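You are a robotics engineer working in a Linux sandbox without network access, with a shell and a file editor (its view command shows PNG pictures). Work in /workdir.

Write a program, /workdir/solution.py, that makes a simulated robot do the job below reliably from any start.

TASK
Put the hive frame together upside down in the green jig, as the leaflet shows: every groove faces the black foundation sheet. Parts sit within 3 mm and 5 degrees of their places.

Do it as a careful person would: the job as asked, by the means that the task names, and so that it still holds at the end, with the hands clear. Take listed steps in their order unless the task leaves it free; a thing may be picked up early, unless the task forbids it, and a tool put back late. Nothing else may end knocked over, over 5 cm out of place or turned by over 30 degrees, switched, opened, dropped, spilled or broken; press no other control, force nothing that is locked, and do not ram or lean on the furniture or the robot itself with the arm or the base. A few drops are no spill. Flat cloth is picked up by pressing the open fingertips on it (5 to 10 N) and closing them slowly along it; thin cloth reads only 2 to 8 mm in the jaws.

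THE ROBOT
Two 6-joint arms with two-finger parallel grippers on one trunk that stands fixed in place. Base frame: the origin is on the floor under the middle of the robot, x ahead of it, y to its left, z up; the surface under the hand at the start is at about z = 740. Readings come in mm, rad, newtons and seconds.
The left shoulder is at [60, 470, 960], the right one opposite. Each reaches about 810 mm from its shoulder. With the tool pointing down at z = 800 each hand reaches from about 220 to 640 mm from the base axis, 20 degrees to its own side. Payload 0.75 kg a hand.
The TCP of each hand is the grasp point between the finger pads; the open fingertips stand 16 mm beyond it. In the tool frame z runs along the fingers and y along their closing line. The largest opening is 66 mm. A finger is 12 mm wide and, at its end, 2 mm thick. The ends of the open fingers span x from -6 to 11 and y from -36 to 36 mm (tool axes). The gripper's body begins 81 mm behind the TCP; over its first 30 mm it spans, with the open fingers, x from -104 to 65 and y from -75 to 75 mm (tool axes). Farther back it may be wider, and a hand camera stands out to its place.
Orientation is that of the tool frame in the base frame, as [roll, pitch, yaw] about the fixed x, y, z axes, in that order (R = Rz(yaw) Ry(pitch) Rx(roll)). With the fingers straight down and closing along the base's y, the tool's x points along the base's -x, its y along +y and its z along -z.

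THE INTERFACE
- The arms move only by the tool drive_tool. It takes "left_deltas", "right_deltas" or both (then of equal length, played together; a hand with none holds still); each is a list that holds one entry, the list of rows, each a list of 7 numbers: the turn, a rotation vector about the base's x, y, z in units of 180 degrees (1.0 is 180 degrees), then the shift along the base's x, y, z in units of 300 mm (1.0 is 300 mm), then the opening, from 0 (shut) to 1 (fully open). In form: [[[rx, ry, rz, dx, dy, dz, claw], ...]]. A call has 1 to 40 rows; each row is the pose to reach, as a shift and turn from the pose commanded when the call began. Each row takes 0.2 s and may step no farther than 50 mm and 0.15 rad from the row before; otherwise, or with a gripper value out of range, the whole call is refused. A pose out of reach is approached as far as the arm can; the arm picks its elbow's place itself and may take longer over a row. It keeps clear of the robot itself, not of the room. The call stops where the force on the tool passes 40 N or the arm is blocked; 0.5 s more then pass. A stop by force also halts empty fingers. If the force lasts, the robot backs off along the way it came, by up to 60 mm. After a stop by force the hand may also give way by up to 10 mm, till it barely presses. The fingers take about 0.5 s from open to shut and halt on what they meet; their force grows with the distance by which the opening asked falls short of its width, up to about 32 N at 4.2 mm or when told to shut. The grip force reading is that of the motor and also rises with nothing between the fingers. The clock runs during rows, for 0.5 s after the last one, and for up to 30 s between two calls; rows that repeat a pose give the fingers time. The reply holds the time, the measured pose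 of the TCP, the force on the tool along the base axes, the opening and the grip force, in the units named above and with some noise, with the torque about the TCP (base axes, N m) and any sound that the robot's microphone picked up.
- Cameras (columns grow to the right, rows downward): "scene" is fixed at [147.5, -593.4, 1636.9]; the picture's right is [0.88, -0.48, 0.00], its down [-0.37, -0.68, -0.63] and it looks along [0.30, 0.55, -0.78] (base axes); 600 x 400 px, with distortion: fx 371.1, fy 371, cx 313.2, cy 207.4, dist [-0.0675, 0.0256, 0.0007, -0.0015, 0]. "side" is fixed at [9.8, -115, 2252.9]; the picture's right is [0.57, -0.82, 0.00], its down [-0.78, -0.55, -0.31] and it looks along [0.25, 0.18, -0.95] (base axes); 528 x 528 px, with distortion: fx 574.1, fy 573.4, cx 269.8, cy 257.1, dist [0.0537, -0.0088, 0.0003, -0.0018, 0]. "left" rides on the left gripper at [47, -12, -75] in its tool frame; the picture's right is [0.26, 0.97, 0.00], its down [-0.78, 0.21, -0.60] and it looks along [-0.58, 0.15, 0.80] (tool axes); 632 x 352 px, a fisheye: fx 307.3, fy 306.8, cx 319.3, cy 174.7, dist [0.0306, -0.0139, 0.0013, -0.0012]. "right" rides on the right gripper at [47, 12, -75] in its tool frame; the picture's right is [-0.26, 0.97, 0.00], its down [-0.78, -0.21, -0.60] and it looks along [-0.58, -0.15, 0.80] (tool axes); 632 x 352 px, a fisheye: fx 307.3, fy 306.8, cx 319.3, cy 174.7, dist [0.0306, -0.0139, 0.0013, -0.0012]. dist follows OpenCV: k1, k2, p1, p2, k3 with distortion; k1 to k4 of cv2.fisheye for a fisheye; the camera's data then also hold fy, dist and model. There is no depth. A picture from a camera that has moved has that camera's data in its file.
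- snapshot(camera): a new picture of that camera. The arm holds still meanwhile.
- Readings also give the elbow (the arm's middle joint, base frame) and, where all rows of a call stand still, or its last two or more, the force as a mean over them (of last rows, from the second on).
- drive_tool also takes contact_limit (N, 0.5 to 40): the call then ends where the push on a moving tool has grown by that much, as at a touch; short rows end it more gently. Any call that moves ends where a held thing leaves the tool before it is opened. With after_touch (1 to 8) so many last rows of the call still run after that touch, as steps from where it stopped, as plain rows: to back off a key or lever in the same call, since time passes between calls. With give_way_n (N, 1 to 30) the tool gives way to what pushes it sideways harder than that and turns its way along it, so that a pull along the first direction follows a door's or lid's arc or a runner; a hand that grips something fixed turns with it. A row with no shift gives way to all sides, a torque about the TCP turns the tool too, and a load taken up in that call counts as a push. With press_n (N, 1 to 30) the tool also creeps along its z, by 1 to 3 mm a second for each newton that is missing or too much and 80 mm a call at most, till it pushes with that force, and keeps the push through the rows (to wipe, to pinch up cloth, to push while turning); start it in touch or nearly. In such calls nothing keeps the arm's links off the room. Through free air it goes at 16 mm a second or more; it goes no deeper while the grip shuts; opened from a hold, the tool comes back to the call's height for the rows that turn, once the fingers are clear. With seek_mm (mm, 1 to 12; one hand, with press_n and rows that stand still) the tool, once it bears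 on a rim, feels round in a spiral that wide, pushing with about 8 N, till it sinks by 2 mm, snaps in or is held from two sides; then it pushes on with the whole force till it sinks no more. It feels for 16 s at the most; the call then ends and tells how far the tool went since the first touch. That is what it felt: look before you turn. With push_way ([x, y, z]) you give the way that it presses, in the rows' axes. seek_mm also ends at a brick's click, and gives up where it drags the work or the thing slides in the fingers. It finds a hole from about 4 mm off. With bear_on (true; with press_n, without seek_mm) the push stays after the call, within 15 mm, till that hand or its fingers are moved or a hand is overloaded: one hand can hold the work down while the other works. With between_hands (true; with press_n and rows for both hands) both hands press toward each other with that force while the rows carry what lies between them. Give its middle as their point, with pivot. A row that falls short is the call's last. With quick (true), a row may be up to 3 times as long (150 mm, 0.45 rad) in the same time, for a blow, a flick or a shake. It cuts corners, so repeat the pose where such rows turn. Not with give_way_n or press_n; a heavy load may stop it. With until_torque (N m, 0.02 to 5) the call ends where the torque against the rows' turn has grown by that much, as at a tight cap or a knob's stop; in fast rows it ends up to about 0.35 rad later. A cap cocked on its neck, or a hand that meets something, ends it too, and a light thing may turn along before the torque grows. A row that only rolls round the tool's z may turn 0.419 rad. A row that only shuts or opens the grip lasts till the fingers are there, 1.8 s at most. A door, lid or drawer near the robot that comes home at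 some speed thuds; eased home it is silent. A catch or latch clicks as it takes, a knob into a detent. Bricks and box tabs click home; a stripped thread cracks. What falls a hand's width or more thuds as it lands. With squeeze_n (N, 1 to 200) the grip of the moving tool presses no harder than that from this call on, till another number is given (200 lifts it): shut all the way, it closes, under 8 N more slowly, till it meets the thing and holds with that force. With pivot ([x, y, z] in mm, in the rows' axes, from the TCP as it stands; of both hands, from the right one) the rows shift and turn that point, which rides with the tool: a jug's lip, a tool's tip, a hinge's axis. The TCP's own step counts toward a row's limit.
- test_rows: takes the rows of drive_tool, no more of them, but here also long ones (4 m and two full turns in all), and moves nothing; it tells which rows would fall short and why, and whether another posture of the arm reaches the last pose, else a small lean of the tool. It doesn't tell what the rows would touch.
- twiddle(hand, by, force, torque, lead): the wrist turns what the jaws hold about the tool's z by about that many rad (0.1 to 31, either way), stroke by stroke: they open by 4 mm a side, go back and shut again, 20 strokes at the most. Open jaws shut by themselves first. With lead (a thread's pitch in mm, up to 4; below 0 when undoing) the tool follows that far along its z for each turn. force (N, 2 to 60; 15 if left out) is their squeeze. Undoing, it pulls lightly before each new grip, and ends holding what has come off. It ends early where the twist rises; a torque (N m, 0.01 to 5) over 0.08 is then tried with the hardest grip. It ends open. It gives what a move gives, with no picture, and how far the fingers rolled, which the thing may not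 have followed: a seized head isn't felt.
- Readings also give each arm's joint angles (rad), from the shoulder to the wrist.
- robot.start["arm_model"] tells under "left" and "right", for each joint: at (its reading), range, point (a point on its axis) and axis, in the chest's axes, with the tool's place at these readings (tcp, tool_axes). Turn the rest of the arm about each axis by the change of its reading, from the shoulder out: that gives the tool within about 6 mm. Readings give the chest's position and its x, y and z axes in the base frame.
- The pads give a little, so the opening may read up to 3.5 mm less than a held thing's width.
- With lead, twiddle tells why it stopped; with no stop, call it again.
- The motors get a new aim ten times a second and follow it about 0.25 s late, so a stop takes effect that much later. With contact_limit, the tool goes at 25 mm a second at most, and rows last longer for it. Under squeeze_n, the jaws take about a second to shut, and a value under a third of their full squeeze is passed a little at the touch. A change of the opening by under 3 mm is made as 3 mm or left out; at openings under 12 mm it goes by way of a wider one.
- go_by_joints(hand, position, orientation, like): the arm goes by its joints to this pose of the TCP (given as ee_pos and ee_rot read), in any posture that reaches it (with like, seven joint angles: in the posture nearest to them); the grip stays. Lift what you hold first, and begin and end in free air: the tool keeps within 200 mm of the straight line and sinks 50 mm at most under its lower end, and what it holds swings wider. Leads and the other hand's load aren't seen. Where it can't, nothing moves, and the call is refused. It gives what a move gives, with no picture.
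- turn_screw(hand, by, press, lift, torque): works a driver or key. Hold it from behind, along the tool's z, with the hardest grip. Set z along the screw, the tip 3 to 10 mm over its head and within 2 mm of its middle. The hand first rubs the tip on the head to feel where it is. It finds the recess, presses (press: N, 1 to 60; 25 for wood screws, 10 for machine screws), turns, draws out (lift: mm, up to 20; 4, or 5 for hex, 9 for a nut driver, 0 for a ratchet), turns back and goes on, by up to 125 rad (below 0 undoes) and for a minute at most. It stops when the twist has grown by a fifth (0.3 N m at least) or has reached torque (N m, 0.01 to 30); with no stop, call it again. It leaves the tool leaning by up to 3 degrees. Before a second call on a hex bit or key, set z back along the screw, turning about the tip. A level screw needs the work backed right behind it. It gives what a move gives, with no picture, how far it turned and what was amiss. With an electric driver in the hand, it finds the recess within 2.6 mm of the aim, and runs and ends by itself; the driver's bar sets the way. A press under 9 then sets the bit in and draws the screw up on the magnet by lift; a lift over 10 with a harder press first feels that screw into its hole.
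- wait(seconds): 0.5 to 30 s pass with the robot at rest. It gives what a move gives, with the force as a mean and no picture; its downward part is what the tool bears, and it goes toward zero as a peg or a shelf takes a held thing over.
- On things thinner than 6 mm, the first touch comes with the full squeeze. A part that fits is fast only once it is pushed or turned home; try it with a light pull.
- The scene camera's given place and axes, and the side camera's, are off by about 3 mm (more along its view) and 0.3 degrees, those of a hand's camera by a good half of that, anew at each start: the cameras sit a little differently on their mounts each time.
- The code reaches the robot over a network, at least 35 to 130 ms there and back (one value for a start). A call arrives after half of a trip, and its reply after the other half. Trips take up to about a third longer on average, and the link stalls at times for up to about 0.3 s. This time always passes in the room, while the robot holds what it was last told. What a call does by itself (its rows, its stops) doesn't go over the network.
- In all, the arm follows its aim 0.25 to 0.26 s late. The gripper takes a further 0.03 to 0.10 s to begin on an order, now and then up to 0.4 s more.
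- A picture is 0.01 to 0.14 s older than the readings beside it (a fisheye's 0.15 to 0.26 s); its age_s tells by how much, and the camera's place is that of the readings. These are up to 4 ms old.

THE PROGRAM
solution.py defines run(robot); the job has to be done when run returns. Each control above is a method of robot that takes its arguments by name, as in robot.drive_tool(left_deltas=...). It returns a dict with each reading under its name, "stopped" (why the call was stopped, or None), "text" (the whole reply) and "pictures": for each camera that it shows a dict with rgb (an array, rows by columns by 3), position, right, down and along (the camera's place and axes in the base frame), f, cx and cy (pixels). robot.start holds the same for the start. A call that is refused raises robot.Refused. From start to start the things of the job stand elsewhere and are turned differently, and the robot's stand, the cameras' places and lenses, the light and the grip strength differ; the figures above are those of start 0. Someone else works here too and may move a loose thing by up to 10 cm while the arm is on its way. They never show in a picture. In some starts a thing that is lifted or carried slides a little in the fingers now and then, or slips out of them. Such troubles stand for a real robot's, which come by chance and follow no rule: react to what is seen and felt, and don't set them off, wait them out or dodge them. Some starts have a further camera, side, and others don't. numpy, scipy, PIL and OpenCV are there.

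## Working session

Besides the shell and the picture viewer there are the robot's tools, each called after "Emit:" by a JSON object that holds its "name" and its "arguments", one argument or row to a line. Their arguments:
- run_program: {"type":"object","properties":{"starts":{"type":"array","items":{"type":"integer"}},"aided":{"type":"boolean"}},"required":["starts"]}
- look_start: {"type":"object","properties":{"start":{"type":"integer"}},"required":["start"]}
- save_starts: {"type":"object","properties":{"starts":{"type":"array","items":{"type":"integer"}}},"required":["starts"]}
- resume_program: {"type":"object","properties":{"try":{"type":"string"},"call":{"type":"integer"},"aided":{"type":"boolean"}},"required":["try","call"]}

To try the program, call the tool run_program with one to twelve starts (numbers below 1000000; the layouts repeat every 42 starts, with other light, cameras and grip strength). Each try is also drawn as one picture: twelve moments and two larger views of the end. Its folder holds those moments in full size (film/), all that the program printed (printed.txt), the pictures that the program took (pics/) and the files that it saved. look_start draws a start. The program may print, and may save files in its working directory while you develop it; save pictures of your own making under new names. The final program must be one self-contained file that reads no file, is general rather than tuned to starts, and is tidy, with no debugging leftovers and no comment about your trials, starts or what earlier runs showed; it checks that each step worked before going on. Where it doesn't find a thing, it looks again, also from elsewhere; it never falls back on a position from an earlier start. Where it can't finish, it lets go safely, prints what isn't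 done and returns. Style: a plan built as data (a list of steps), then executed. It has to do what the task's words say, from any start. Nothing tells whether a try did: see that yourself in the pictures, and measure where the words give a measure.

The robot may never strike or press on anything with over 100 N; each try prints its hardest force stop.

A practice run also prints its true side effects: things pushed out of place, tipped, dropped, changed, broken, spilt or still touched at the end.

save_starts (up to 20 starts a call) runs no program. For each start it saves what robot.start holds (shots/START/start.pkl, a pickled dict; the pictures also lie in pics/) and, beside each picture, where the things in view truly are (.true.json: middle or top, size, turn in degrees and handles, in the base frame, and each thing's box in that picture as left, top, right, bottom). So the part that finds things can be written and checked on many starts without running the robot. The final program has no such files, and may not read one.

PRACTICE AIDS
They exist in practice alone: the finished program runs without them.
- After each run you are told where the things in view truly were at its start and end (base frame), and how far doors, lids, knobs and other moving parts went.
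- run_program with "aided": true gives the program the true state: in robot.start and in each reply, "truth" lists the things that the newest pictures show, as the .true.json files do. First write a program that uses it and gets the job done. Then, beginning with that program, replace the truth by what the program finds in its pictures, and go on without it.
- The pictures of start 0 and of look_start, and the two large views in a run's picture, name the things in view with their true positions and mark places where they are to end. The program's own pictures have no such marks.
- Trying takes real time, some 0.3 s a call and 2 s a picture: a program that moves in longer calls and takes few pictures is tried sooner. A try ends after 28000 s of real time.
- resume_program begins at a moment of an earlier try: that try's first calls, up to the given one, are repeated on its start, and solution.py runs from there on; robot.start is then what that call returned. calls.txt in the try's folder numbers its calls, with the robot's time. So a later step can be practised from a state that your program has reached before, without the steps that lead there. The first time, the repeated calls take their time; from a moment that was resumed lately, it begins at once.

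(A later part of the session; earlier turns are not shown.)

```bash
cd /workdir; cat src/e_plan.py
```

```text
# ---------------------------------------------------------------------------------------------------------------------
# Searching for paths, grasps, hand-overs and views. Joint angles here are true ones, not readings.

JOINT_WEIGHT = np.array([1.0, 1.0, 0.8, 0.4, 0.4, 0.25])
STAND_OFF, LEAD_IN, PATH_GAP = 50.0, 34.0, 18.0
HAND_OVER_COST, DROP_COST, ROLL_COST, SKEW_COST = 1.2, 2.0, 1.3, 0.6
Way = namedtuple("Way", "cost symmetry roll drop")


def travel(a, b):
    return norm((a - b) * JOINT_WEIGHT)


def joint_line(hand, a, b, step):
    """Evenly spaced postures after a up to b, such that the tool moves by `step` at most and the elbow not fast."""
    T = forward(hand, np.linspace(a, b, 9))
    moves = untwist(inv(T[:-1]) @ T[1:])
    count = max(8 * norm(moves[:, 3:]).max(), 8 * 260 * norm(moves[:, :3]).max(), 750 * abs(b[2] - a[2])) / step
    return np.linspace(a, b, int(count) + 2)[1:]


def find_path(hand, start, goal, on_tool, solids, others, rng):
    """Postures to pass on the way to the goal, clear of the solids and the other balls; None if there is no way."""
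    def clearance(q):
        balls = arm_balls(hand, q, on_tool)
        return balls[..., :3], np.minimum(gaps(balls, solids), ball_gaps(balls, others) - 10)

    ends, end_gaps = clearance(np.array([start, goal]))

    def is_free(a, b):
        centres, gap = clearance(joint_line(hand, a, b, 16))
        allowed = (end_gaps[:, None] - 1.5 + 0.2 * norm(centres - ends[:, None])).min(0)
        return (gap >= np.minimum(allowed, PATH_GAP)).all()

    if is_free(start, goal):
        return [goal]
    vias = []
    for T in forward(hand, np.array([start, goal])):
        inward = unit((shoulder(hand) - T[:3, 3]) * [1, 1, 0])
        shifts = [up * UP + back * inward for up in (0, 40, 110, 190) for back in (0, 50, 130)][1:]
        vias += [inverse(hand, pose(shifts) @ T), inverse(hand, T @ lift([-50, -120]))]
    mixed = start + (goal - start) * rng.uniform(0, 1, (40, 6))
    mixed += rng.normal(size=(40, 6)) * [0.3, 0.25, 0.3, 0.3, 0.3, 0.3] + [0, -0.35, 0.1, 0, 0, 0]
    vias = np.vstack(vias + [mixed])
    vias = vias[np.isfinite(strain(vias))]
    nodes = np.vstack([start, goal, vias[clearance(vias)[1].min(1) > 6]])
    lengths, checked = travel(nodes[:, None], nodes) + 0.15, set()
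    for _ in range(250):
        distances, before = dijkstra(lengths, indices=1, return_predecessors=True)
        if not np.isfinite(distances[0]):
            break
        route = [0]
        while route[-1] != 1:
            route.append(before[route[-1]])
        for i, j in zip(route, route[1:]):
            if (i, j) not in checked and not is_free(nodes[i], nodes[j]):
                lengths[i, j] = lengths[j, i] = np.inf
                break
            checked.add((i, j))
        else:
            return list(nodes[route[1:]])
    return None


def stroke_cost(hand, stops, widths, solids):
    """What it costs to pass stacks of tool poses (stop, candidate) with the fingers just open around the widths."""
    q = inverse(hand, stops)
    strains = strain(q)
    cost = (strains.max(0) + strains.mean(0)) / 2
    cost[np.abs(np.diff(q, axis=0)).max((0, 2)) > 0.9] = np.inf
    for width in np.unique(widths):
        on_tool = gripper_balls(width + FINGER_ROOM)
        bulky = np.arange(len(on_tool) + 8) >= len(on_tool) - len(BODY_BALLS)
        tightest = np.full(len(cost), 40.0)
        for stop in q:
            some = np.isfinite(cost) & (widths == width) & (tightest > 0)
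            gap = gaps(arm_balls(hand, stop[some], on_tool), solids) - np.where(bulky, 5, 1)
            tightest[some] = np.minimum(tightest[some], gap.min(1))
        cost += np.where(tightest > 0, np.clip(1 - tightest / 7, 0, 1) ** 2, np.inf)
    return cost


def grasp_stops(tools, rise):
    """Backed off, at the part, and raised with it."""
    return np.stack([tools @ lift(-STAND_OFF), tools @ lift(-0.4 * STAND_OFF), tools]
                    + [lift(rise * share) @ tools for share in (0.25, 0.6, 1)])


def picking_ways(hand, shape, T, grasps, skews, rise, solids):
    """For each grasp, the least cost of taking a part from the pose T, and which of the skews this needs."""
    costs = np.full((len(skews), len(grasps.cost)), np.inf)
    for k, skew in enumerate(skews):
        least = SKEW_COST * abs(skew) * norm(np.delete(shape.size, shape.long_axis)) / 2
        some = np.flatnonzero(costs.min(0) > least + 0.3)
        stops = grasp_stops(T @ rolled(shape, skew) @ grasps.tool[some], rise)
        costs[k, some] = least + stroke_cost(hand, stops, grasps.width[some], solids)
    return costs.min(0), np.take(skews, costs.argmin(0))


def placing_ways(hand, part, seat, grasps, symmetries, solids):
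    """For each grasp, the cheapest way to seat the part. There is none with a finger under it."""
    kind, best = KINDS[part], np.full((len(grasps.cost), 4), np.inf)
    from_the_sides = np.abs(grasps.tool[:, Z, Y]) < 0.5
    for drop, roll, (k, symmetry) in itertools.product(kind.drops, kind.rolls, enumerate(symmetries)):
        fall, slant = drop / kind.caught, roll and roll / max(kind.rolls)
        least = DROP_COST * max(fall, fall ** 2) + ROLL_COST * slant ** 2
        some = np.flatnonzero(from_the_sides & (best[:, 0] > least + 0.3))
        tools = lift(drop) @ seat @ rolled(SHAPES[part], roll) @ symmetry @ grasps.tool[some]
        cost = least + stroke_cost(hand, grasp_stops(tools, kind.gate + LEAD_IN - drop), grasps.width[some], solids)
        better = cost < best[some, 0]
        best[some[better], 0], best[some[better], 1:] = cost[better], (k, roll, drop)
    return Way(*best.T)


def pushing_way(hand, base, start, end, solids, rng):
    """The cost and the turn of the tool with which its shut fingers best push from one point of a frame to another."""
    count, onward = 2000, unit(np.subtract(end, start))
    leans = rng.uniform((0.4, -1.5, 0.5), (1, 1.5, 1.5), (count, 3))
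    turns = frame_along(leans @ [onward, np.cross(onward, UP), -UP], rng.normal(size=(count, 3)))
    stops = base @ pose(np.array([start + STAND_OFF * UP, start, end])[:, None], turns) @ pose(-FINGERTIP)
    cost = stroke_cost(hand, stops, np.full(count, -FINGER_ROOM), solids)
    return cost.min(), turns[cost.argmin()]


def varied_best(grasps, cost, count=70):
    """The cheapest grasps, leaving out those that are much like a cheaper one; the given cost is added to theirs."""
    total = grasps.cost + cost
    order = np.argsort(total)[:np.isfinite(total).sum()]
    tools = grasps.tool[order]
    key = np.round(np.hstack([tools[:, :3, 3] / 18, tools[:, :3, Z] * 2.5, tools[:, :3, X] * 0.7])) + 0.0
    order = order[np.sort(np.unique(key, axis=0, return_index=True)[1])[:count]]
    return Grasps(grasps.tool[order], grasps.width[order], total[order])


def gripper_gap(giver, taker):
    """How near two grippers on one part come while one arrives and the other leaves."""
    balls = [moved(g.tool @ lift([0, -22, -STAND_OFF]), gripper_balls(g.width + FINGER_ROOM)) for g in (giver, taker)]
    return min(ball_gaps(balls[0], balls[1][0]).min(), ball_gaps(balls[1][1:], balls[0][0]).min())


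def find_meeting(hand, giver, taker, shape, now, solids, rng):
    """A pose for the part at which the other hand can take it over, with its cost; None if there is none.

    A broad face is better kept upright: held level, it droops and glares.
    """
    count = 2500
    turns = Rotation.random(count, random_state=rng).as_matrix()
    middles = rng.uniform((330, -130, 900), (470, 130, 1100), (count, 3))
    T = pose(middles, turns) @ pose(-shape.middle)
    cost, postures = 0.002 * (middles[:, Z] - 900) + shape.is_broad * 1.2 * turns[:, Z, shape.thin_axis] ** 2, []
    for name, grasp in ((hand, giver), (OTHER[hand], taker)):
        tools = T @ grasp.tool
        q = inverse(name, np.stack([tools, tools @ lift(-STAND_OFF)]))
        twisting = np.abs((np.cross(middles - tools[:, :3, 3], UP) * tools[:, :3, Y]).sum(1))
        cost += strain(q).sum(0) + 0.25 * travel(q[0], now[name]) + 0.006 * twisting
        cost[np.abs(q[0] - q[1]).max(1) > 0.7] = np.inf
        postures.append((name, q, gripper_balls(FULL_OPENING)))
    for k in np.argsort(cost)[:min(25, np.isfinite(cost).sum())]:
        a, b = (arm_balls(name, q[:, k], on_tool) for name, q, on_tool in postures)
        part = moved(T[k], part_balls(shape))
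        apart = min(ball_gaps(a[:, -8:], b).min(), ball_gaps(b[:, -8:], a).min())
        if apart > 20 and min(gaps(balls, solids).min() for balls in (a, b, part)) > 25:
            return cost[k], T[k]
    return None


def find_hand_over(hand, givers, takers, shape, now, solids, rng):
    """The cheapest (cost, giver, taker, pose of the part) among the grasps of this hand and of the other."""
    facing = givers.tool[:, :3, Z] @ takers.tool[:, :3, Z].T
    costs = givers.cost[:, None] + takers.cost + HAND_OVER_COST + 0.8 * np.maximum(facing, 0)
    best, meetings = (np.inf, None, None, None), 0
    for i, j in zip(*np.unravel_index(np.argsort(costs, axis=None)[:2500], costs.shape)):
        if costs[i, j] > best[0] - 0.2 or meetings == 14:
            break
        giver, taker = pick_out(givers, i), pick_out(takers, j)
        gap = gripper_gap(giver, taker)
        cost = costs[i, j] + 0.05 * max(0, 26 - gap)
        if gap > 12 and cost < best[0] - 0.1:
            meetings += 1
            meeting = find_meeting(hand, giver, taker, shape, now, solids, rng)
            if meeting and cost + 0.3 * meeting[0] < best[0]:
                best = (cost + 0.3 * meeting[0], giver, taker, meeting[1])
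    return best


def part_balls(shape):
    points = shape.grid(24)
    return np.column_stack([points, np.full(len(points), 2.0)])


Sight = namedtuple("Sight", "points doubts distance facing", defaults=((120, 280), None))


def doubts_after(sight, eyes, seen):
    """The covariances of the sight's points after a picture from each of the eyes."""
    lines = sight.points - eyes[:, None]
    across = np.eye(3) - unit(lines)[..., None] * unit(lines)[..., None, :]
    sharpness = seen / (0.1 + 0.0014 * norm(lines)) ** 2
    return np.linalg.inv(np.linalg.inv(sight.doubts + 1e-3 * np.eye(3)) + across * sharpness[..., None, None])


def doubt_size(doubts):
    """Root mean square deviation; height counts less."""
    return np.sqrt((np.diagonal(doubts, axis1=-2, axis2=-1) @ [1, 1, 0.25]).mean(-1))


def rank_views(hand, lens, mount, sight, now, solids, blockers, keep_off, rng):
    """Postures, best first, from which the hand's camera sees the sight's points, with the doubts left after each."""
    count, on_tool = 5000, gripper_balls(FULL_OPENING)
    fingers = moved(inv(mount), finger_balls(FULL_OPENING))
    aims = lens.rays(rng.uniform(lens.size * [0.3, 0.15], lens.size * [0.7, 0.8], (400, 2)))
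    aims = aims[~behind_balls(aims * 200, fingers, 9)]
    aims = aims[rng.integers(len(aims), size=count)]
    targets = sight.points[rng.integers(len(sight.points), size=count)]
    targets += rng.integers(2, size=(count, 1)) * (sight.points.mean(0) - targets)
    back = unit(rng.normal(size=(count, 3)))
    back[:, Z] = np.abs(back[:, Z]) + 0.2
    eyes = targets + unit(back) * rng.uniform(*sight.distance, (count, 1))
    turns = frame_along(-back, rng.normal(size=(count, 3))) @ frame_along(aims, [1, 0, 0]).transpose(0, 2, 1)
    q = np.vstack([now, inverse(hand, pose(eyes, turns) @ inv(mount))])
    q = q[np.isfinite(strain(q))]
    cameras = forward(hand, q) @ mount
    eyes, local = cameras[:, :3, 3], apply(inv(cameras), sight.points)
    seen = lens.shows(lens.project(local), 25) & (local[..., Z] > 20) & ~behind_balls(local, fingers, 6)
    seen &= ~behind_balls(local, moved(inv(cameras), blockers), 4)
    seen &= ~behind_boxes(eyes, sight.points, [solid for solid in solids if solid is not UNSEEN])
    if sight.facing is not None:
        seen &= np.abs(unit(sight.points - eyes[:, None]) @ sight.facing) > 0.55
    after = doubts_after(sight, eyes, seen)
    cost = np.log(doubt_size(after)) + view_effort(q, now) + np.where(seen.any(1), 0, np.inf)
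    order = np.argsort(cost)[:min(400, np.isfinite(cost).sum())]
    order = order[gaps(arm_balls(hand, q[order], on_tool), solids).min(1) > 22]
    unlike = []
    for k in order:
        if len(unlike) < 12 and (norm(eyes[unlike] - eyes[k]) > 45).all():
            if ball_gaps(arm_balls(hand, q[k], on_tool), keep_off).min() > 32:
                unlike.append(k)
    return list(zip(q[unlike], after[unlike]))


def view_effort(q, now):
    return 0.08 * travel(q, now) + 0.1 * strain(q)
```

```bash
cd /workdir; cat src/f_robot.py
```

```text
# ---------------------------------------------------------------------------------------------------------------------
# Driving the soft arms

CREEP_STEP, CREEP_ROW, CREEP_GAIN = 6.0, 1.6, 0.4
PARKED = np.array([0.35, -0.2, 1.6, 0.0, 1.4, 0.0])


class Arm:
    """Turns wanted joint readings into rows, leading each joint by its sag and by the play that its friction leaves."""

    PLAY = np.array([0.0028, 0.014, 0.0065, 0.002, 0.002, 0.002])
    SAG = np.array([0, 0.013, 0.009, 0.02, 0.02, 0])
    SOFT, LEAST_BEND = 0.3, 0.12

    def __init__(self, hand):
        self.hand = hand
        self.command, self.in_step, self.aside = None, False, np.zeros(3)
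        self.asked = self.opening = FULL_OPENING

    def resting(self, q):
        return q - self.SAG * gravity_lever(self.hand, q)

    def commands(self, now, path):
        """The commands for a path of readings; each joint's play is taken up before it has to move."""
        path = np.vstack([now, path, path[-1]])
        index = np.arange(len(path))
        going = path[np.minimum(index + 5, index[-1])] - path[np.maximum(index - 6, 0)]
        return self.resting(path) + self.PLAY * np.tanh(going / (self.SOFT * self.PLAY))

    def calls(self, commands):
        """The rows for the commands, call by call. The elbow is never quite stretched."""
        commands, steps = np.array(commands), []
        stretched = commands[:, 2] < STRAIGHT_ELBOW + self.LEAST_BEND
        commands[stretched] = inverse(self.hand, forward(self.hand, commands[stretched]), self.LEAST_BEND)
        for a, b in zip([self.command, *commands], commands):
            steps += list(joint_line(self.hand, a, b, 37))
        for batch in np.split(np.array(steps), range(40, len(steps), 40)):
            origin, T = forward(self.hand, self.command), forward(self.hand, batch)
            turns = Rotation.from_matrix(T[:, :3, :3] @ origin[:3, :3].T).as_rotvec() / np.pi
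            rows = np.column_stack([turns, (T - origin)[:, :3, 3] / 300, np.full(len(T), self.asked / FULL_OPENING)])
            self.command = batch[-1]
            yield rows.tolist()


def tool_reading(reply, hand):
    return pose(reply[hand + "_ee_pos"], Rotation.from_euler("xyz", reply[hand + "_ee_rot"]).as_matrix())


class Cell:
    """The robot with what it knows of its work place: moving, looking and gripping."""

    def __init__(self, robot):
        self.robot, self.rng = robot, np.random.default_rng(0)
        pictures = robot.start["pictures"]
        self.fixed_cameras = [name for name in pictures if name not in HANDS]
        self.belief = Belief(list(SHAPES) + [(name, "camera") for name in pictures])
        self.arms = {hand: Arm(hand) for hand in HANDS}
        self.lenses = {name: Lens(data) for name, data in pictures.items()}
        self.mounts, self.greys = {}, {}
        self.known, self.placed, self.taken, self.held, self.grooves = [], [], set(), {}, {}
        self.surveyed, self.reserved = False, {}
        self.read(robot.start)
        for name, data in pictures.items():
            if name in HANDS:
                self.arms[name].command = self.belief.joints[name]
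                self.mounts[name] = inv(tool_reading(robot.start, name)) @ camera_pose(data)
                self.belief.reset((name, "camera"), self.mounts[name], spread(0.003, (1.2, 1.2, 1.8)), name)
            else:
                self.belief.reset((name, "camera"), camera_pose(data), spread(0.005, (3, 3, 6)))

    def read(self, reply):
        for hand, arm in self.arms.items():
            self.belief.set_joints(hand, inverse(hand, tool_reading(reply, hand)))
            arm.opening = reply[hand + "_opening"]

    # The model of the room

    def solids(self, *left_out):
        things = [(T, shape.boxes) for shape, T in self.things(*left_out)]
        return [FURNITURE] + things + ([] if self.surveyed else [UNSEEN])

    def things(self, *left_out):
        return [(SHAPES[name], self.belief.pose(name)) for name in self.known if name not in left_out]

    def balls(self, hand):
        return arm_balls(hand, self.belief.true_joints(hand), gripper_balls(self.arms[hand].opening))

    def load(self, hand):
        """The balls of the gripper and of what it holds."""
        balls = gripper_balls(max(self.arms[hand].opening, self.arms[hand].asked))
        if hand not in self.held:
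            return balls
        return np.vstack([balls, moved(self.in_hand(hand), part_balls(SHAPES[self.held[hand]]))])

    def in_hand(self, hand):
        return self.belief.relative(hand, self.held[hand])[0]

    # Moving

    def order(self, control, **arguments):
        try:
            return getattr(self.robot, control)(**arguments)
        except self.robot.Refused as refusal:
            self.lose_step()
            raise Setback(f"{control} was refused: {refusal}") from None

    def lose_step(self):
        for arm in self.arms.values():
            arm.in_step = False

    def drive(self, hand, commands):
        """Send commands; False if the arm was stopped on the way."""
        arm, arrived = self.arms[hand], True
        for rows in arm.calls(commands):
            reply = self.order("drive_tool", **{hand + "_deltas": [rows]})
            self.read(reply)
            if reply["stopped"] or "out of reach" in reply["text"]:
                arm.command, arrived = self.belief.joints[hand], False
                self.lose_step()
                break
        for holder, part in list(self.held.items()):
            if self.arms[holder].opening < 0.3 * KINDS[part].grasps.width.min():
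                self.belief.hang(self.held.pop(holder), None)
                self.forget(part)
                raise Setback(f"the {part} left the {holder} hand")
        return arrived

    def follow(self, hand, path):
        """Pass true joint angles; False if the arm was stopped on the way."""
        readings = path - self.belief.joint_error(hand, np.array(path))
        return self.drive(hand, self.arms[hand].commands(self.belief.joints[hand], readings))

    def get_in_step(self, hand):
        """Make the commanded pose a known one. Where that is refused, the last known one has to do for now."""
        arm, q = self.arms[hand], self.belief.joints[hand]
        if not arm.in_step:
            T = forward(hand, arm.resting(q))
            with contextlib.suppress(self.robot.Refused):
                self.read(self.robot.go_by_joints(hand=hand, position=T[:3, 3].tolist(),
                                                  orientation=Rotation.from_matrix(T[:3, :3]).as_euler("xyz").tolist(),
                                                  like=np.insert(q, 2, 0).tolist()))
                arm.command, arm.in_step = arm.resting(q), True

    def pass_through(self, hand, corners):
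        """Go from posture to posture, and give the soft arm time to settle at the last."""
        self.get_in_step(hand)
        self.arms[hand].aside = np.zeros(3)
        path = [self.belief.true_joints(hand)]
        for corner in corners:
            path += [*joint_line(hand, path[-1], corner, 26 if hand in self.held else 34), corner]
        if not self.follow(hand, path[1:] + 3 * path[-1:]):
            raise Setback(f"the {hand} arm was stopped")

    def try_to_go(self, hand, goal):
        """Go round all things to a posture; False if there is no way."""
        start = self.belief.true_joints(hand)
        if travel(start, goal) > 0:
            corners = find_path(hand, start, goal, self.load(hand), self.solids(self.held.get(hand)),
                                self.balls(OTHER[hand]), self.rng)
            if corners is None:
                return False
            self.pass_through(hand, corners)
        return True

    def reach(self, hand, goal):
        if not self.try_to_go(hand, goal):
            self.back_off(hand)
            if not self.try_to_go(hand, goal):
                raise Setback(f"no way for the {hand} arm")

    def park(self, hand):
        self.reach(hand, PARKED)

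    def go(self, hand, goal):
        """Go to a posture; an idle other arm makes way."""
        other = OTHER[hand]
        crowded = ball_gaps(arm_balls(hand, goal, self.load(hand)), self.balls(other)).min() < 45
        if crowded or not self.try_to_go(hand, goal):
            if other not in self.held:
                self.park(other)
            self.reach(hand, goal)

    def back_off(self, hand):
        """Raise the hand out of whatever is around it, as straight as its reach and the other arm allow."""
        self.get_in_step(hand)
        T, other = self.belief.pose(hand), self.balls(OTHER[hand])
        inward = unit((shoulder(hand) - T[:3, 3]) * [1, 1, 0])
        for up, back in itertools.product((110, 70, 40), (0, 25, -25, 55)):
            goals = pose(np.outer([0, 0.3, 0.6, 1], up * UP + back * inward)) @ T
            q = self.belief.joints_for(hand, goals)
            apart = ball_gaps(arm_balls(hand, q, self.load(hand)), other).min(1)
            if np.isfinite(strain(q[-1])) and np.abs(q - q[0]).max() < 1 and apart.min() >= min(apart[0] - 2, 15):
                self.slide(hand, goals[-1])
                return

    def straight(self, hand, T, step):
        """The postures that move the tool straight to T."""
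        start = self.belief.pose(hand)
        change = untwist(inv(start) @ T)
        count = int(max(norm(change[3:]), 200 * norm(change[:3])) / step) + 1
        path = self.belief.joints_for(hand, start @ twist(np.outer(np.arange(1, count + 1) / count, change)))
        if np.abs(np.diff(np.vstack([self.belief.true_joints(hand), path]), axis=0)).max() > 0.6:
            raise Setback(f"the {hand} arm can't move straight there")
        return path

    def try_to_slide(self, hand, T):
        return self.follow(hand, self.straight(hand, T, 8))

    def slide(self, hand, T):
        if not self.try_to_slide(hand, T):
            raise Setback(f"the {hand} arm was stopped")

    def creep(self, hand, T, onward, point=np.zeros(3), push=3.0, leeway=np.inf):
        """Go onward to T in short, slow steps that keep a point of the tool in line. False if held up.

        What the point falls short of one step is added to the next, up to `push` mm. What has kept it in line
        is carried over to the next creep. If it ends more than `leeway` mm out of line, it is nudged sideways.
        """
        def miss(goal):
            return ((goal - self.belief.pose(hand)) @ np.r_[point, 1])[:3]

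        arm, aside, along, stalls = self.arms[hand], np.zeros(3), 0.0, 0
        for _ in range(70):
            ahead = miss(T) @ onward
            if (ahead < 1.0 and norm(miss(T) - ahead * onward) < leeway) or stalls == 4:
                break
            step = min(ahead, CREEP_STEP)
            goal = pose((step - ahead) * onward) @ T
            if not self.follow(hand, self.straight(hand, pose(arm.aside + aside + along * onward) @ goal, CREEP_ROW)):
                return False
            short = miss(goal) @ onward
            aside = aside + CREEP_GAIN * (miss(goal) - short * onward)
            aside, along = aside - shrunk(aside, 3), np.clip(along + CREEP_GAIN * short, -2, push)
            stalls = stalls + 1 if step - short < 0.6 else 0
        arm.aside = arm.aside + aside * (ahead < 1.0)
        return ahead < 1.0

    def stir(self, hand):
        """Ease off upward with two small level circles."""
        angles = np.linspace(0, 4 * np.pi, 25)
        shifts = about(Z, angles)[..., X] * 4 * np.sin(angles / 4)[:, None] + np.linspace(0, 5 * UP, 25)
        self.drive(hand, inverse(hand, pose(shifts) @ forward(hand, self.arms[hand].command)))

    def set_opening(self, hand, opening):
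        arm = self.arms[hand]
        if opening != arm.asked:
            arm.asked = min(opening, FULL_OPENING)
            self.drive(hand, [arm.command] * 4)

    # Looking

    def snap(self, camera):
        data = self.order("snapshot", camera=camera)["pictures"][camera]
        if camera in HANDS:
            self.belief.set_joints(camera, inverse(camera, camera_pose(data) @ inv(self.mounts[camera])))
        return self.develop(camera, data)

    def develop(self, camera, data):
        picture = Picture(data, self.belief.pose((camera, "camera")), self.blockers(self.belief, camera),
                          self.greys.get(camera))
        self.greys[camera] = picture.grey
        return picture

    def blockers(self, belief, camera):
        """The balls of the arms in a camera's frame."""
        balls = [moved(belief.pose(hand), finger_balls(self.arms[hand].opening)) if hand == camera
                 else self.balls(hand) for hand in HANDS]
        return moved(inv(belief.pose((camera, "camera"))), np.vstack(balls))

    def scene(self, belief, camera, left_out):
        to_camera = inv(belief.pose((camera, "camera")))
        return [(SHAPES[name], to_camera @ belief.pose(name)) for name in self.known if name != left_out]

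    def slack(self, name, turn, shift):
        """A covariance for how a thing may have slid: between the pads if it is held, else on what it stands on."""
        for hand, part in self.held.items():
            if part == name:
                T, size = self.in_hand(hand), SHAPES[name].size
                by_its_edges = size[np.abs(T[Y, :3]).argmax()] > 2 * size.min()
                rolling = spread(0.7 * turn * by_its_edges * (size == size.max()), 0, pose(SHAPES[name].middle))
                return rolling + spread(turn * np.array([0.15, 1, 0.15]), shift * np.array([1, 0.05, 1]), inv(T))
        level = pose(SHAPES[name].middle, self.belief.pose(name)[:3, :3].T)
        upward = 0.3 if name in self.taken else 0.1
        sliding = spread(turn * np.array([0.3, 0.3, 1]), shift * np.array([1, 1, upward]), level)
        return sliding + spread((0.5 * turn * (name in KINDS), 0, 0), 0)

    def slacks(self, name):
        """Ever wider allowances for a thing having moved since it was last seen."""
        sizes = [(0.04, 3), (0.15, 10), (0.35, 18)]
        if name in self.placed or name == "jig":
            sizes = [] if name in ("jig", "sheet") else sizes[:1]
        return [self.slack(name, *size) for size in sizes[:3 if name in self.held.values() else 2]]

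    def measure(self, camera, picture, name):
        """Fit one thing to a picture. True if it is there, False if it is not, None if the picture doesn't tell."""
        eye, others = (camera, "camera"), self.scene(self.belief, camera, name)
        guess, covariance = self.belief.relative(eye, name)
        edge_on, best, fits = SHAPES[name].is_edge_on(guess), None, []
        for doubt, slack in enumerate([0] + ([] if edge_on else self.slacks(name))):
            fit = fit_shape(picture, SHAPES[name], guess, covariance + slack, others, self.rng)
            if fit is None:
                break
            fits.append(fit)
            merit = fit.matched - 0.07 * doubt - (0.15 if doubt and fit.seen < 25 else 0)
            if merit > 0.5 and fit.filled > 0.7 and surprise(fit, guess, covariance + slack) < 30:
                if best is None or merit > best[0]:
                    best = (merit, fit, slack)
                if best[0] > 0.72:
                    break
        if best is None:
            return False if fits and fits[0].seen > 60 and fits[0].matched < (0.2 if edge_on else 0.35) else None
        _, fit, slack = best
        self.belief.loosen(name, slack)
        self.belief.update(eye, name, fit.pose, fit.information, fit.pull, fit.noise)
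        if name in KINDS and KINDS[name].groove and name not in self.placed and fit.matched > 0.65:
            self.weigh_groove(name, groove_evidence(picture, SHAPES[name], KINDS[name].groove, fit.pose, others))
        return True

    def weigh_groove(self, name, evidence):
        """Turn the part over in the model when most pictures have its groove on the other face."""
        self.grooves[name] += evidence
        if self.grooves[name] < 0:
            self.belief.shift(name, rolled(SHAPES[name], np.pi))
            self.grooves[name] *= -1

    def look(self, camera, names, picture=None):
        picture = picture or self.snap(camera)
        return {name: self.measure(camera, picture, name) for name in dict.fromkeys(["jig", *names])
                if name in self.known and name != self.held.get(camera)}

    def foresee(self, hand, q, names):
        """The belief as it should be after a picture of some things from the posture q."""
        belief, eye = copy.deepcopy(self.belief), (hand, "camera")
        belief.set_joints(hand, q - belief.joint_error(hand, q))
        view = View(self.lenses[hand], self.blockers(belief, hand))
        for name in names:
            T = belief.relative(eye, name)[0]
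            edges = outline(view, SHAPES[name], T, self.scene(belief, hand, name))
            if not too_few(edges):
                downward = unit(belief.pose(eye)[:3, 3] - apply(belief.pose(name), edges.points))[:, Z]
                weight = np.where(edges.crease, 0.1, 0.5) * np.clip(downward / 0.55, 0.4, 1) ** 2
                weight[edges.colour == PALE_ON_WHITE] *= 0.3
                information, _ = edge_information(view.lens, T, edges, weight, 0 * weight)
                belief.update(eye, name, T, information, noise=fit_noise(T, edges))
        return belief

    def viewpoints(self, hand, sight):
        self.set_opening(hand, FULL_OPENING)
        other = self.balls(OTHER[hand])
        keep_off = np.vstack([other, self.reserved.get(OTHER[hand], other)])
        return rank_views(hand, self.lenses[hand], self.belief.relative(hand, (hand, "camera"))[0], sight,
                          self.belief.true_joints(hand), self.solids(), other, keep_off, self.rng)

    def aim(self, hand, sight, names, doubts, worth=np.inf):
        """Put the camera where a picture of some things leaves the least doubts(belief). With `worth`, it has to be
        a new place that leaves less than that."""
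        now, options = self.belief.true_joints(hand), []
        for q, _ in self.viewpoints(hand, sight):
            left = doubt_size(doubts(self.foresee(hand, q, names)))
            if worth == np.inf or (left < worth and travel(q, now) > 0.15):
                options.append((np.log(left) + view_effort(q, now), q))
        return any(self.try_to_go(hand, q) for _, q in sorted(options, key=lambda option: option[0])[:4])

    def add(self, name, T, turn, shift):
        """Take a thing as standing at about T; turn and shift are deviations along the room's axes."""
        self.belief.reset(name, T, spread(turn, shift, pose(SHAPES[name].middle, T[:3, :3].T)))
        self.grooves[name] = 1
        if name not in self.known:
            self.known.append(name)

    def forget(self, name):
        if name in self.known:
            self.known.remove(name)

    # Gripping

    def grip(self, hand, part, width, skew):
        """Shut the fingers on a part; the pads centre and align it. False if they don't find it."""
        self.set_opening(hand, 0)
        if not max(width - 4, 0.3 * width) < self.arms[hand].opening < width + 2.5:
            return False
        self.belief.shift(part, rolled(SHAPES[part], skew))
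        self.belief.hang(part, hand)
        self.belief.loosen(part, spread(0.2 * abs(skew), 10 * abs(skew)))
        T, middle = self.belief.relative(hand, part)[0], SHAPES[part].middle
        self.belief.loosen(part, spread((0.04, 0.015, 0.04), (0.7, 3, 0.7), inv(T)))
        normal = T[:3, np.abs(T[Y, :3]).argmax()]
        T = twist(np.r_[np.cross(normal * np.sign(normal[Y]), [0, 1, 0]), 0, 0, 0]) @ T
        T[Y, 3] -= apply(T, [middle])[0, Y]
        to_tool = adjoint(T)
        self.belief.update(hand, part, T, to_tool.T @ np.diag([1, 0, 1, 0, 0, 0] / np.float64(0.012 ** 2)
                                                              + [0, 0, 0, 0, 1 / 0.4 ** 2, 0]) @ to_tool)
        self.held = {hand: part}
        return True
```

```bash
cd /workdir; sed -n 1,290p src/g_job.py
```

```text
# ---------------------------------------------------------------------------------------------------------------------
# The job

ATTEMPTS, TRIES_PER_GRIP = 8, 3
HOLDERS = {name: group for group, names in GROUPS.items() for name in names}
AREAS = {"middle": box((500, 620), (-160, -50, 60, 170), (TABLE_Z,)),
         "right": box((380, 520, 660), (-480, -380, -280, -170), (TABLE_Z,)),
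         "left": box((380, 520, 660), (160, 270, 380, 490), (TABLE_Z + 50,))}
ANY_YAW = np.radians(np.arange(0, 360, 5))
YAWS = {"jig": ANY_YAW[:36], "leaflet": np.radians(np.arange(-130, -50, 2.5))}


class Job(Cell):
    """The steps of the assembly."""

    tries = 0

    # Finding things

    def sweep(self, hand, area, count, distance=(330, 460), facing=None):
        """Pictures of an area from several sides, each with its camera's pose."""
        views, doubts = [], np.tile(400 * np.eye(3), (len(area), 1, 1))
        for _ in range(count):
            for q, after in self.viewpoints(hand, Sight(area, doubts, distance, facing))[:5]:
                if self.try_to_go(hand, q):
                    doubts, picture = after, self.snap(hand)
                    self.look(hand, [], picture)
                    views.append((picture, self.belief.pose((hand, "camera"))))
                    break
        return views

    def fixed_views(self):
        return [(self.snap(camera), self.belief.pose((camera, "camera"))) for camera in self.fixed_cameras]

    def fitting(self, poses, views):
        """How well, up to 1, things near the given poses fit the views."""
        scene = {name: (SHAPES[name], T) for name, T in poses.items()}
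        return np.mean([merit(views, *scene[name], spread(0.04, 5),
                              self.things(*poses) + [scene[other] for other in poses if other != name], self.rng)[0]
                        for name in poses])

    def find_group(self, group, views):
        """Look for a holder with its parts. One that is known is only taken as moved if the new place fits better."""
        members = {name: T for name, T in GROUPS[group].items() if name not in self.taken}
        score, T = Evidence(views, self.things(*members)).find_standing(
            [(SHAPES[name], local) for name, local in members.items()], YAWS.get(group, ANY_YAW))
        poses = {name: T @ local for name, local in members.items()}
        if score < 0.27 or (group in self.known and self.fitting(poses, views) < 0.1 + self.fitting(
                {name: self.belief.pose(name) for name in members}, views)):
            return False
        for name, T in poses.items():
            tilt = 0.015 if name in (*END_BARS, "sheet", "leaflet") else 0.002
            self.add(name, T, (tilt, tilt, 0.06), (15, 15, 0.3) if group in YAWS else (6, 6, 0.4))
        return True

    def find_jig(self):
        """Find the jig, and from it the first estimate of each arm's errors."""
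        self.forget("jig")
        views = {}
        for hand in HANDS:
            self.get_in_step(hand)
            views.update(zip([hand], self.sweep(hand, AREAS["middle"], 1)))
        views = {**dict(zip(self.fixed_cameras, self.fixed_views())), **views}
        if not self.find_group("jig", views.values()):
            raise Setback("the jig was not found")
        seen = {camera: self.look(camera, [], picture)["jig"] for camera, (picture, _) in views.items()}
        if not all(seen.get(hand) for hand in HANDS):
            raise Setback("the jig was not seen by both hands")

    def survey(self):
        """Find the rest and the rack with their parts, and the leaflet."""
        views = []
        for hand in HANDS:
            views += self.sweep(hand, AREAS["middle"], 1) + self.sweep(hand, AREAS[hand], 2)
        fixed = self.fixed_views()
        missing = [group for group in GROUPS if group not in self.known and not self.find_group(group, views + fixed)]
        if missing:
            raise Setback("not found: " + ", ".join(missing))
        for camera, (picture, _) in zip(self.fixed_cameras, fixed):
            self.look(camera, ["leaflet"], picture)
        self.surveyed = True

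    def company(self, part):
        """The things to fit along with a part: those in the jig, and those that it came with."""
        neighbours = [] if part in self.taken else [name for name in GROUPS[HOLDERS[part]] if name not in self.taken]
        return ["jig", *self.placed, part, *neighbours]

    def key_points(self, part):
        shape = SHAPES[part]
        reach = 0.42 * shape.size
        return np.unique(shape.middle + box(*((-r, r) if r > 50 else (0,) for r in reach)), axis=0)

    def inspect(self, hand, part):
        """Look at a part until its place and the side of its groove are clear. False if it is not there."""
        groove, points, votes = KINDS[part].groove, self.key_points(part), []

        def doubts(belief):
            return belief.doubt(hand, part, points)

        for count in range(4):
            T = self.belief.pose(part)
            unsure = groove is not None and self.grooves[part] < 1.5
            if sum(votes) < 0 or (votes[-1:] == [1] and not unsure and doubt_size(doubts(self.belief)) < 3):
                break
            sight = Sight(apply(T, points), doubts(self.belief) + np.eye(3), (150, 300),
                          T[:3, :3] @ groove.facing if unsure else None)
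            if self.aim(hand, sight, [part], doubts, 1e3 if count else np.inf):
                votes += {True: [1], False: [-1], None: []}[self.look(hand, self.company(part))[part]]
        return sum(votes) > 0

    def nearer_hand(self, part):
        return min(HANDS, key=lambda hand: norm(self.belief.pose(part)[:3, 3] - shoulder(hand)))

    def locate(self, part):
        if part not in self.known or not self.inspect(self.nearer_hand(part), part):
            self.rediscover(part)

    def search_around(self, part):
        """Pictures of the place where a part was last known to be, taken from clear of wherever it may stand now."""
        hand, centre = self.nearer_hand(part), apply(self.belief.pose(part), [SHAPES[part].middle])[0, :2]
        self.forget(part)
        self.surveyed = False
        for name in HANDS:
            if gaps(self.balls(name), [UNSEEN]).min() < PATH_GAP:
                self.back_off(name)
        self.park(OTHER[hand])
        views = self.sweep(hand, box(*(centre[:, None] + [-140, 0, 140]), (TABLE_Z + 20,)), 3) + self.fixed_views()
        self.surveyed = True
        return centre, views

    def rediscover(self, part):
        """Search for a part that is not where it was: on its holder, in its seat or wherever it fell."""
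        shape, holder, last = SHAPES[part], HOLDERS[part], self.belief.pose(part)
        centre, views = self.search_around(part)
        self.find_group(holder, views)
        self.forget(part)
        home = self.belief.pose(holder) @ GROUPS[holder][part]
        fallen = Evidence(views, self.things(), centre, (300, 300)).find_fallen(shape, self.rng)
        options = [best_way_round(views, shape, T, self.things(), self.rng) for T in (home, self.seat(part), *fallen)]
        for score, T in sorted(options, key=first, reverse=True)[:3]:
            if score > 0.4 and self.confirm(part, T, views):
                at_home = norm(self.offset_from(part, home)[0]) < 30
                self.taken = self.taken - {part} if at_home else self.taken | {part}
                return
            self.forget(part)
            self.belief.reset(part, last, 0)
        raise Setback(f"the {part} was not found")

    def confirm(self, part, T, views):
        """Whether closer pictures show the part at about the pose T; they also settle which way round it is."""
        shape = SHAPES[part]
        self.add(part, T, 0.07, 7)
        hand, broad_side = self.nearer_hand(part), T[:3, shape.thin_axis]
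        closer = self.sweep(hand, apply(T, self.key_points(part)), 2, (170, 300), broad_side)
        score, T = best_way_round(closer or views, shape, T, self.things(part), self.rng)
        self.add(part, T, 0.05, 5)
        self.grooves[part] = 0
        return score > 0.5 and self.inspect(hand, part)

    # Where the parts belong

    def seat(self, part, height=0.0):
        """The pose for a part at a height over its seat, in line with what it has to enter."""
        T = lift(height) @ PLACES[part]
        if part in END_BARS:
            necks = apply(self.belief.relative("jig", "top bar")[0], [(-SLOT_X, 0, 0), (SLOT_X, 0, 0)])
            T[Y, 3] = necks[norm(necks - T[:3, 3]).argmin(), Y]
        elif part != "top bar":
            entry = [(0, 0, min(T[Z, 3], NOTCH_Z))]
            a, b = (apply(self.belief.relative("jig", name)[0], entry)[0] for name in END_BARS)
            T = pose((a + b) / 2 * [1, 1, 0], about(Z, np.arctan2(*(a - b)[[Y, X]]))) @ T
        return self.belief.pose("jig") @ T

    def mates(self, part):
        """What the part has to enter."""
        return ["jig"] if part == "top bar" else ["top bar"] if part in END_BARS else list(END_BARS)

    def offset_from(self, part, T):
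        """How far the part's middle is off the pose T, along the room's axes, and by what angle it is turned."""
        middle, actual = [SHAPES[part].middle], self.belief.pose(part)
        turn = min(norm(untwist(inv(T @ symmetry) @ actual)[:3]) for symmetry in KINDS[part].symmetries)
        return (apply(actual, middle) - apply(T, middle))[0], turn

    def is_seated(self, part):
        """Whether the part is in its place. It can't have sunk into its seat, so seeming a little low doesn't count."""
        shift, turn = self.offset_from(part, self.belief.pose("jig") @ PLACES[part])
        return norm(shift - np.clip(shift[Z], -2.5, 0) * UP) < 2.5 and turn < 0.07

    # Choosing grasps

    def rise(self, part, least=40):
        """How far a part has to be lifted to come clear."""
        balls, solids = moved(self.belief.pose(part), part_balls(SHAPES[part])), self.solids(part)
        return next((h for h in range(least, 170, 10) if gaps(moved(lift(h), balls), solids).min() > 14), 170)

    def setting(self, part):
        """What a search for a hand-over has to know besides the grasps."""
        return SHAPES[part], {hand: self.belief.true_joints(hand) for hand in HANDS}, self.solids(part), self.rng

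    def picking(self, hand, part, grasps):
        """A part that is already near its seat has only as much room to be taken aslant as it has going in."""
        kind, hemmed_in = KINDS[part], norm(self.offset_from(part, self.seat(part))[0]) < 60
        return picking_ways(hand, SHAPES[part], self.belief.pose(part), grasps, kind.rolls if hemmed_in else kind.skews,
                            self.rise(part), self.solids(part))

    def placing(self, hand, part, grasps, either_way_round=True):
        symmetries = KINDS[part].symmetries if either_way_round else [np.eye(4)]
        return placing_ways(hand, part, self.seat(part), grasps, symmetries, self.solids(part))

    def choose_grasp(self, part):
        """The hand and grasp with which the part gets home most easily, be it by way of the other hand."""
        grasps, setting = KINDS[part].grasps, self.setting(part)
        picking = {hand: self.picking(hand, part, grasps)[0] for hand in HANDS}
        placing = {hand: self.placing(hand, part, grasps).cost for hand in HANDS}
        options = []
        for hand in HANDS:
            for onward in (placing[hand], 20):
                total = grasps.cost + picking[hand] + onward
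                options.append((total.min(), hand, pick_out(grasps, total.argmin())))
        for hand in HANDS:
            givers, takers = varied_best(grasps, picking[hand]), varied_best(grasps, placing[OTHER[hand]])
            least = givers.cost.min(initial=np.inf) + takers.cost.min(initial=np.inf) + HAND_OVER_COST
            if least < min(option[0] for option in options):
                cost, giver, _, _ = find_hand_over(hand, givers, takers, *setting)
                options.append((cost, hand, giver))
        cost, hand, grasp = min(options, key=lambda option: option[0])
        if not np.isfinite(cost):
            raise Setback(f"the {part} can't be gripped where it is")
        return hand, grasp

    def own_grasp(self, hand):
        return Grasps(inv(self.in_hand(hand))[None], np.array([self.arms[hand].opening + 0.6]), np.zeros(1))

    def choose_hand_over(self, hand, part, direct_cost):
        """The other hand's grasp and the pose at which to pass the part, if that is better than the direct way."""
        if direct_cost < HAND_OVER_COST + 0.5:
            return None
        grasps, own, setting = KINDS[part].grasps, self.own_grasp(hand), self.setting(part)
        takers = varied_best(grasps, self.placing(OTHER[hand], part, grasps).cost, 200)
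        cost, _, taker, T = find_hand_over(hand, own, takers, *setting)
        if not np.isfinite(min(cost, direct_cost)):
            finals = varied_best(grasps, self.placing(hand, part, grasps).cost, 4)
            middles = varied_best(grasps, self.rng.uniform(0, 1, len(grasps.cost)), 200)
            passable = [any(gripper_gap(Grasps(*middle), Grasps(*final)) > 16 for final in zip(*finals))
                        for middle in zip(*middles)]
            cost, _, taker, T = find_hand_over(hand, own, pick_out(middles, np.array(passable)), *setting)
        return (taker, T) if cost < direct_cost - 0.5 else None

    # Handling a part

    def seems_gone(self, hand, part):
        """Take a last look at a part. Seen edge-on, the sheet mirrors what is around it, so its rack tells more."""
        rack = self.belief.pose("rack")
        seen = self.look(hand, self.company(part))
        if part == "sheet" and seen.get("rack"):
            return norm((self.belief.pose("rack") - rack)[:3, 3]) > 12
        return seen[part] is False

    def close_in(self, hand, part, grasp, skew=0):
        """Bring the fingers round a part and shut them."""
        def tool(back):
            return self.belief.pose(part) @ rolled(SHAPES[part], skew) @ grasp.tool @ lift(-back)

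        self.set_opening(hand, FULL_OPENING)
        self.go(hand, self.belief.joints_for(hand, tool(STAND_OFF)))
        expected = tool(0)
        if self.seems_gone(hand, part) or norm((tool(0) - expected)[:3, 3]) > 15:
            raise Setback(f"the {part} is not where it was")
        self.set_opening(hand, grasp.width + FINGER_ROOM)
        if not (self.creep(hand, tool(0), tool(0)[:3, Z]) and self.grip(hand, part, grasp.width, skew)):
            self.let_go(hand, grasp.width)
            raise Setback(f"the {hand} hand missed the {part}")

    def let_go(self, hand, width):
        self.set_opening(hand, width + FINGER_ROOM)
        self.slide(hand, self.belief.pose(hand) @ lift(-STAND_OFF))

    def pick(self, part):
        hand, grasp = self.choose_grasp(part)
        rise, neighbours = self.rise(part), [name for name in self.company(part)[1:] if name in self.known]
        self.close_in(hand, part, grasp, self.picking(hand, part, pick_out(grasp, None))[1][0])
        self.taken.add(part)
        if not self.try_to_slide(hand, lift(rise) @ self.belief.pose(hand)):
            self.let_go(hand, self.release(hand))
            raise Setback(f"the {part} is stuck")
        for name in neighbours:
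            self.belief.loosen(name, self.slack(name, *((0.01, 0.3) if name in self.placed else (0.03, 2))))
        self.look(hand, neighbours)

    def lift_clear(self, hand, part):
```

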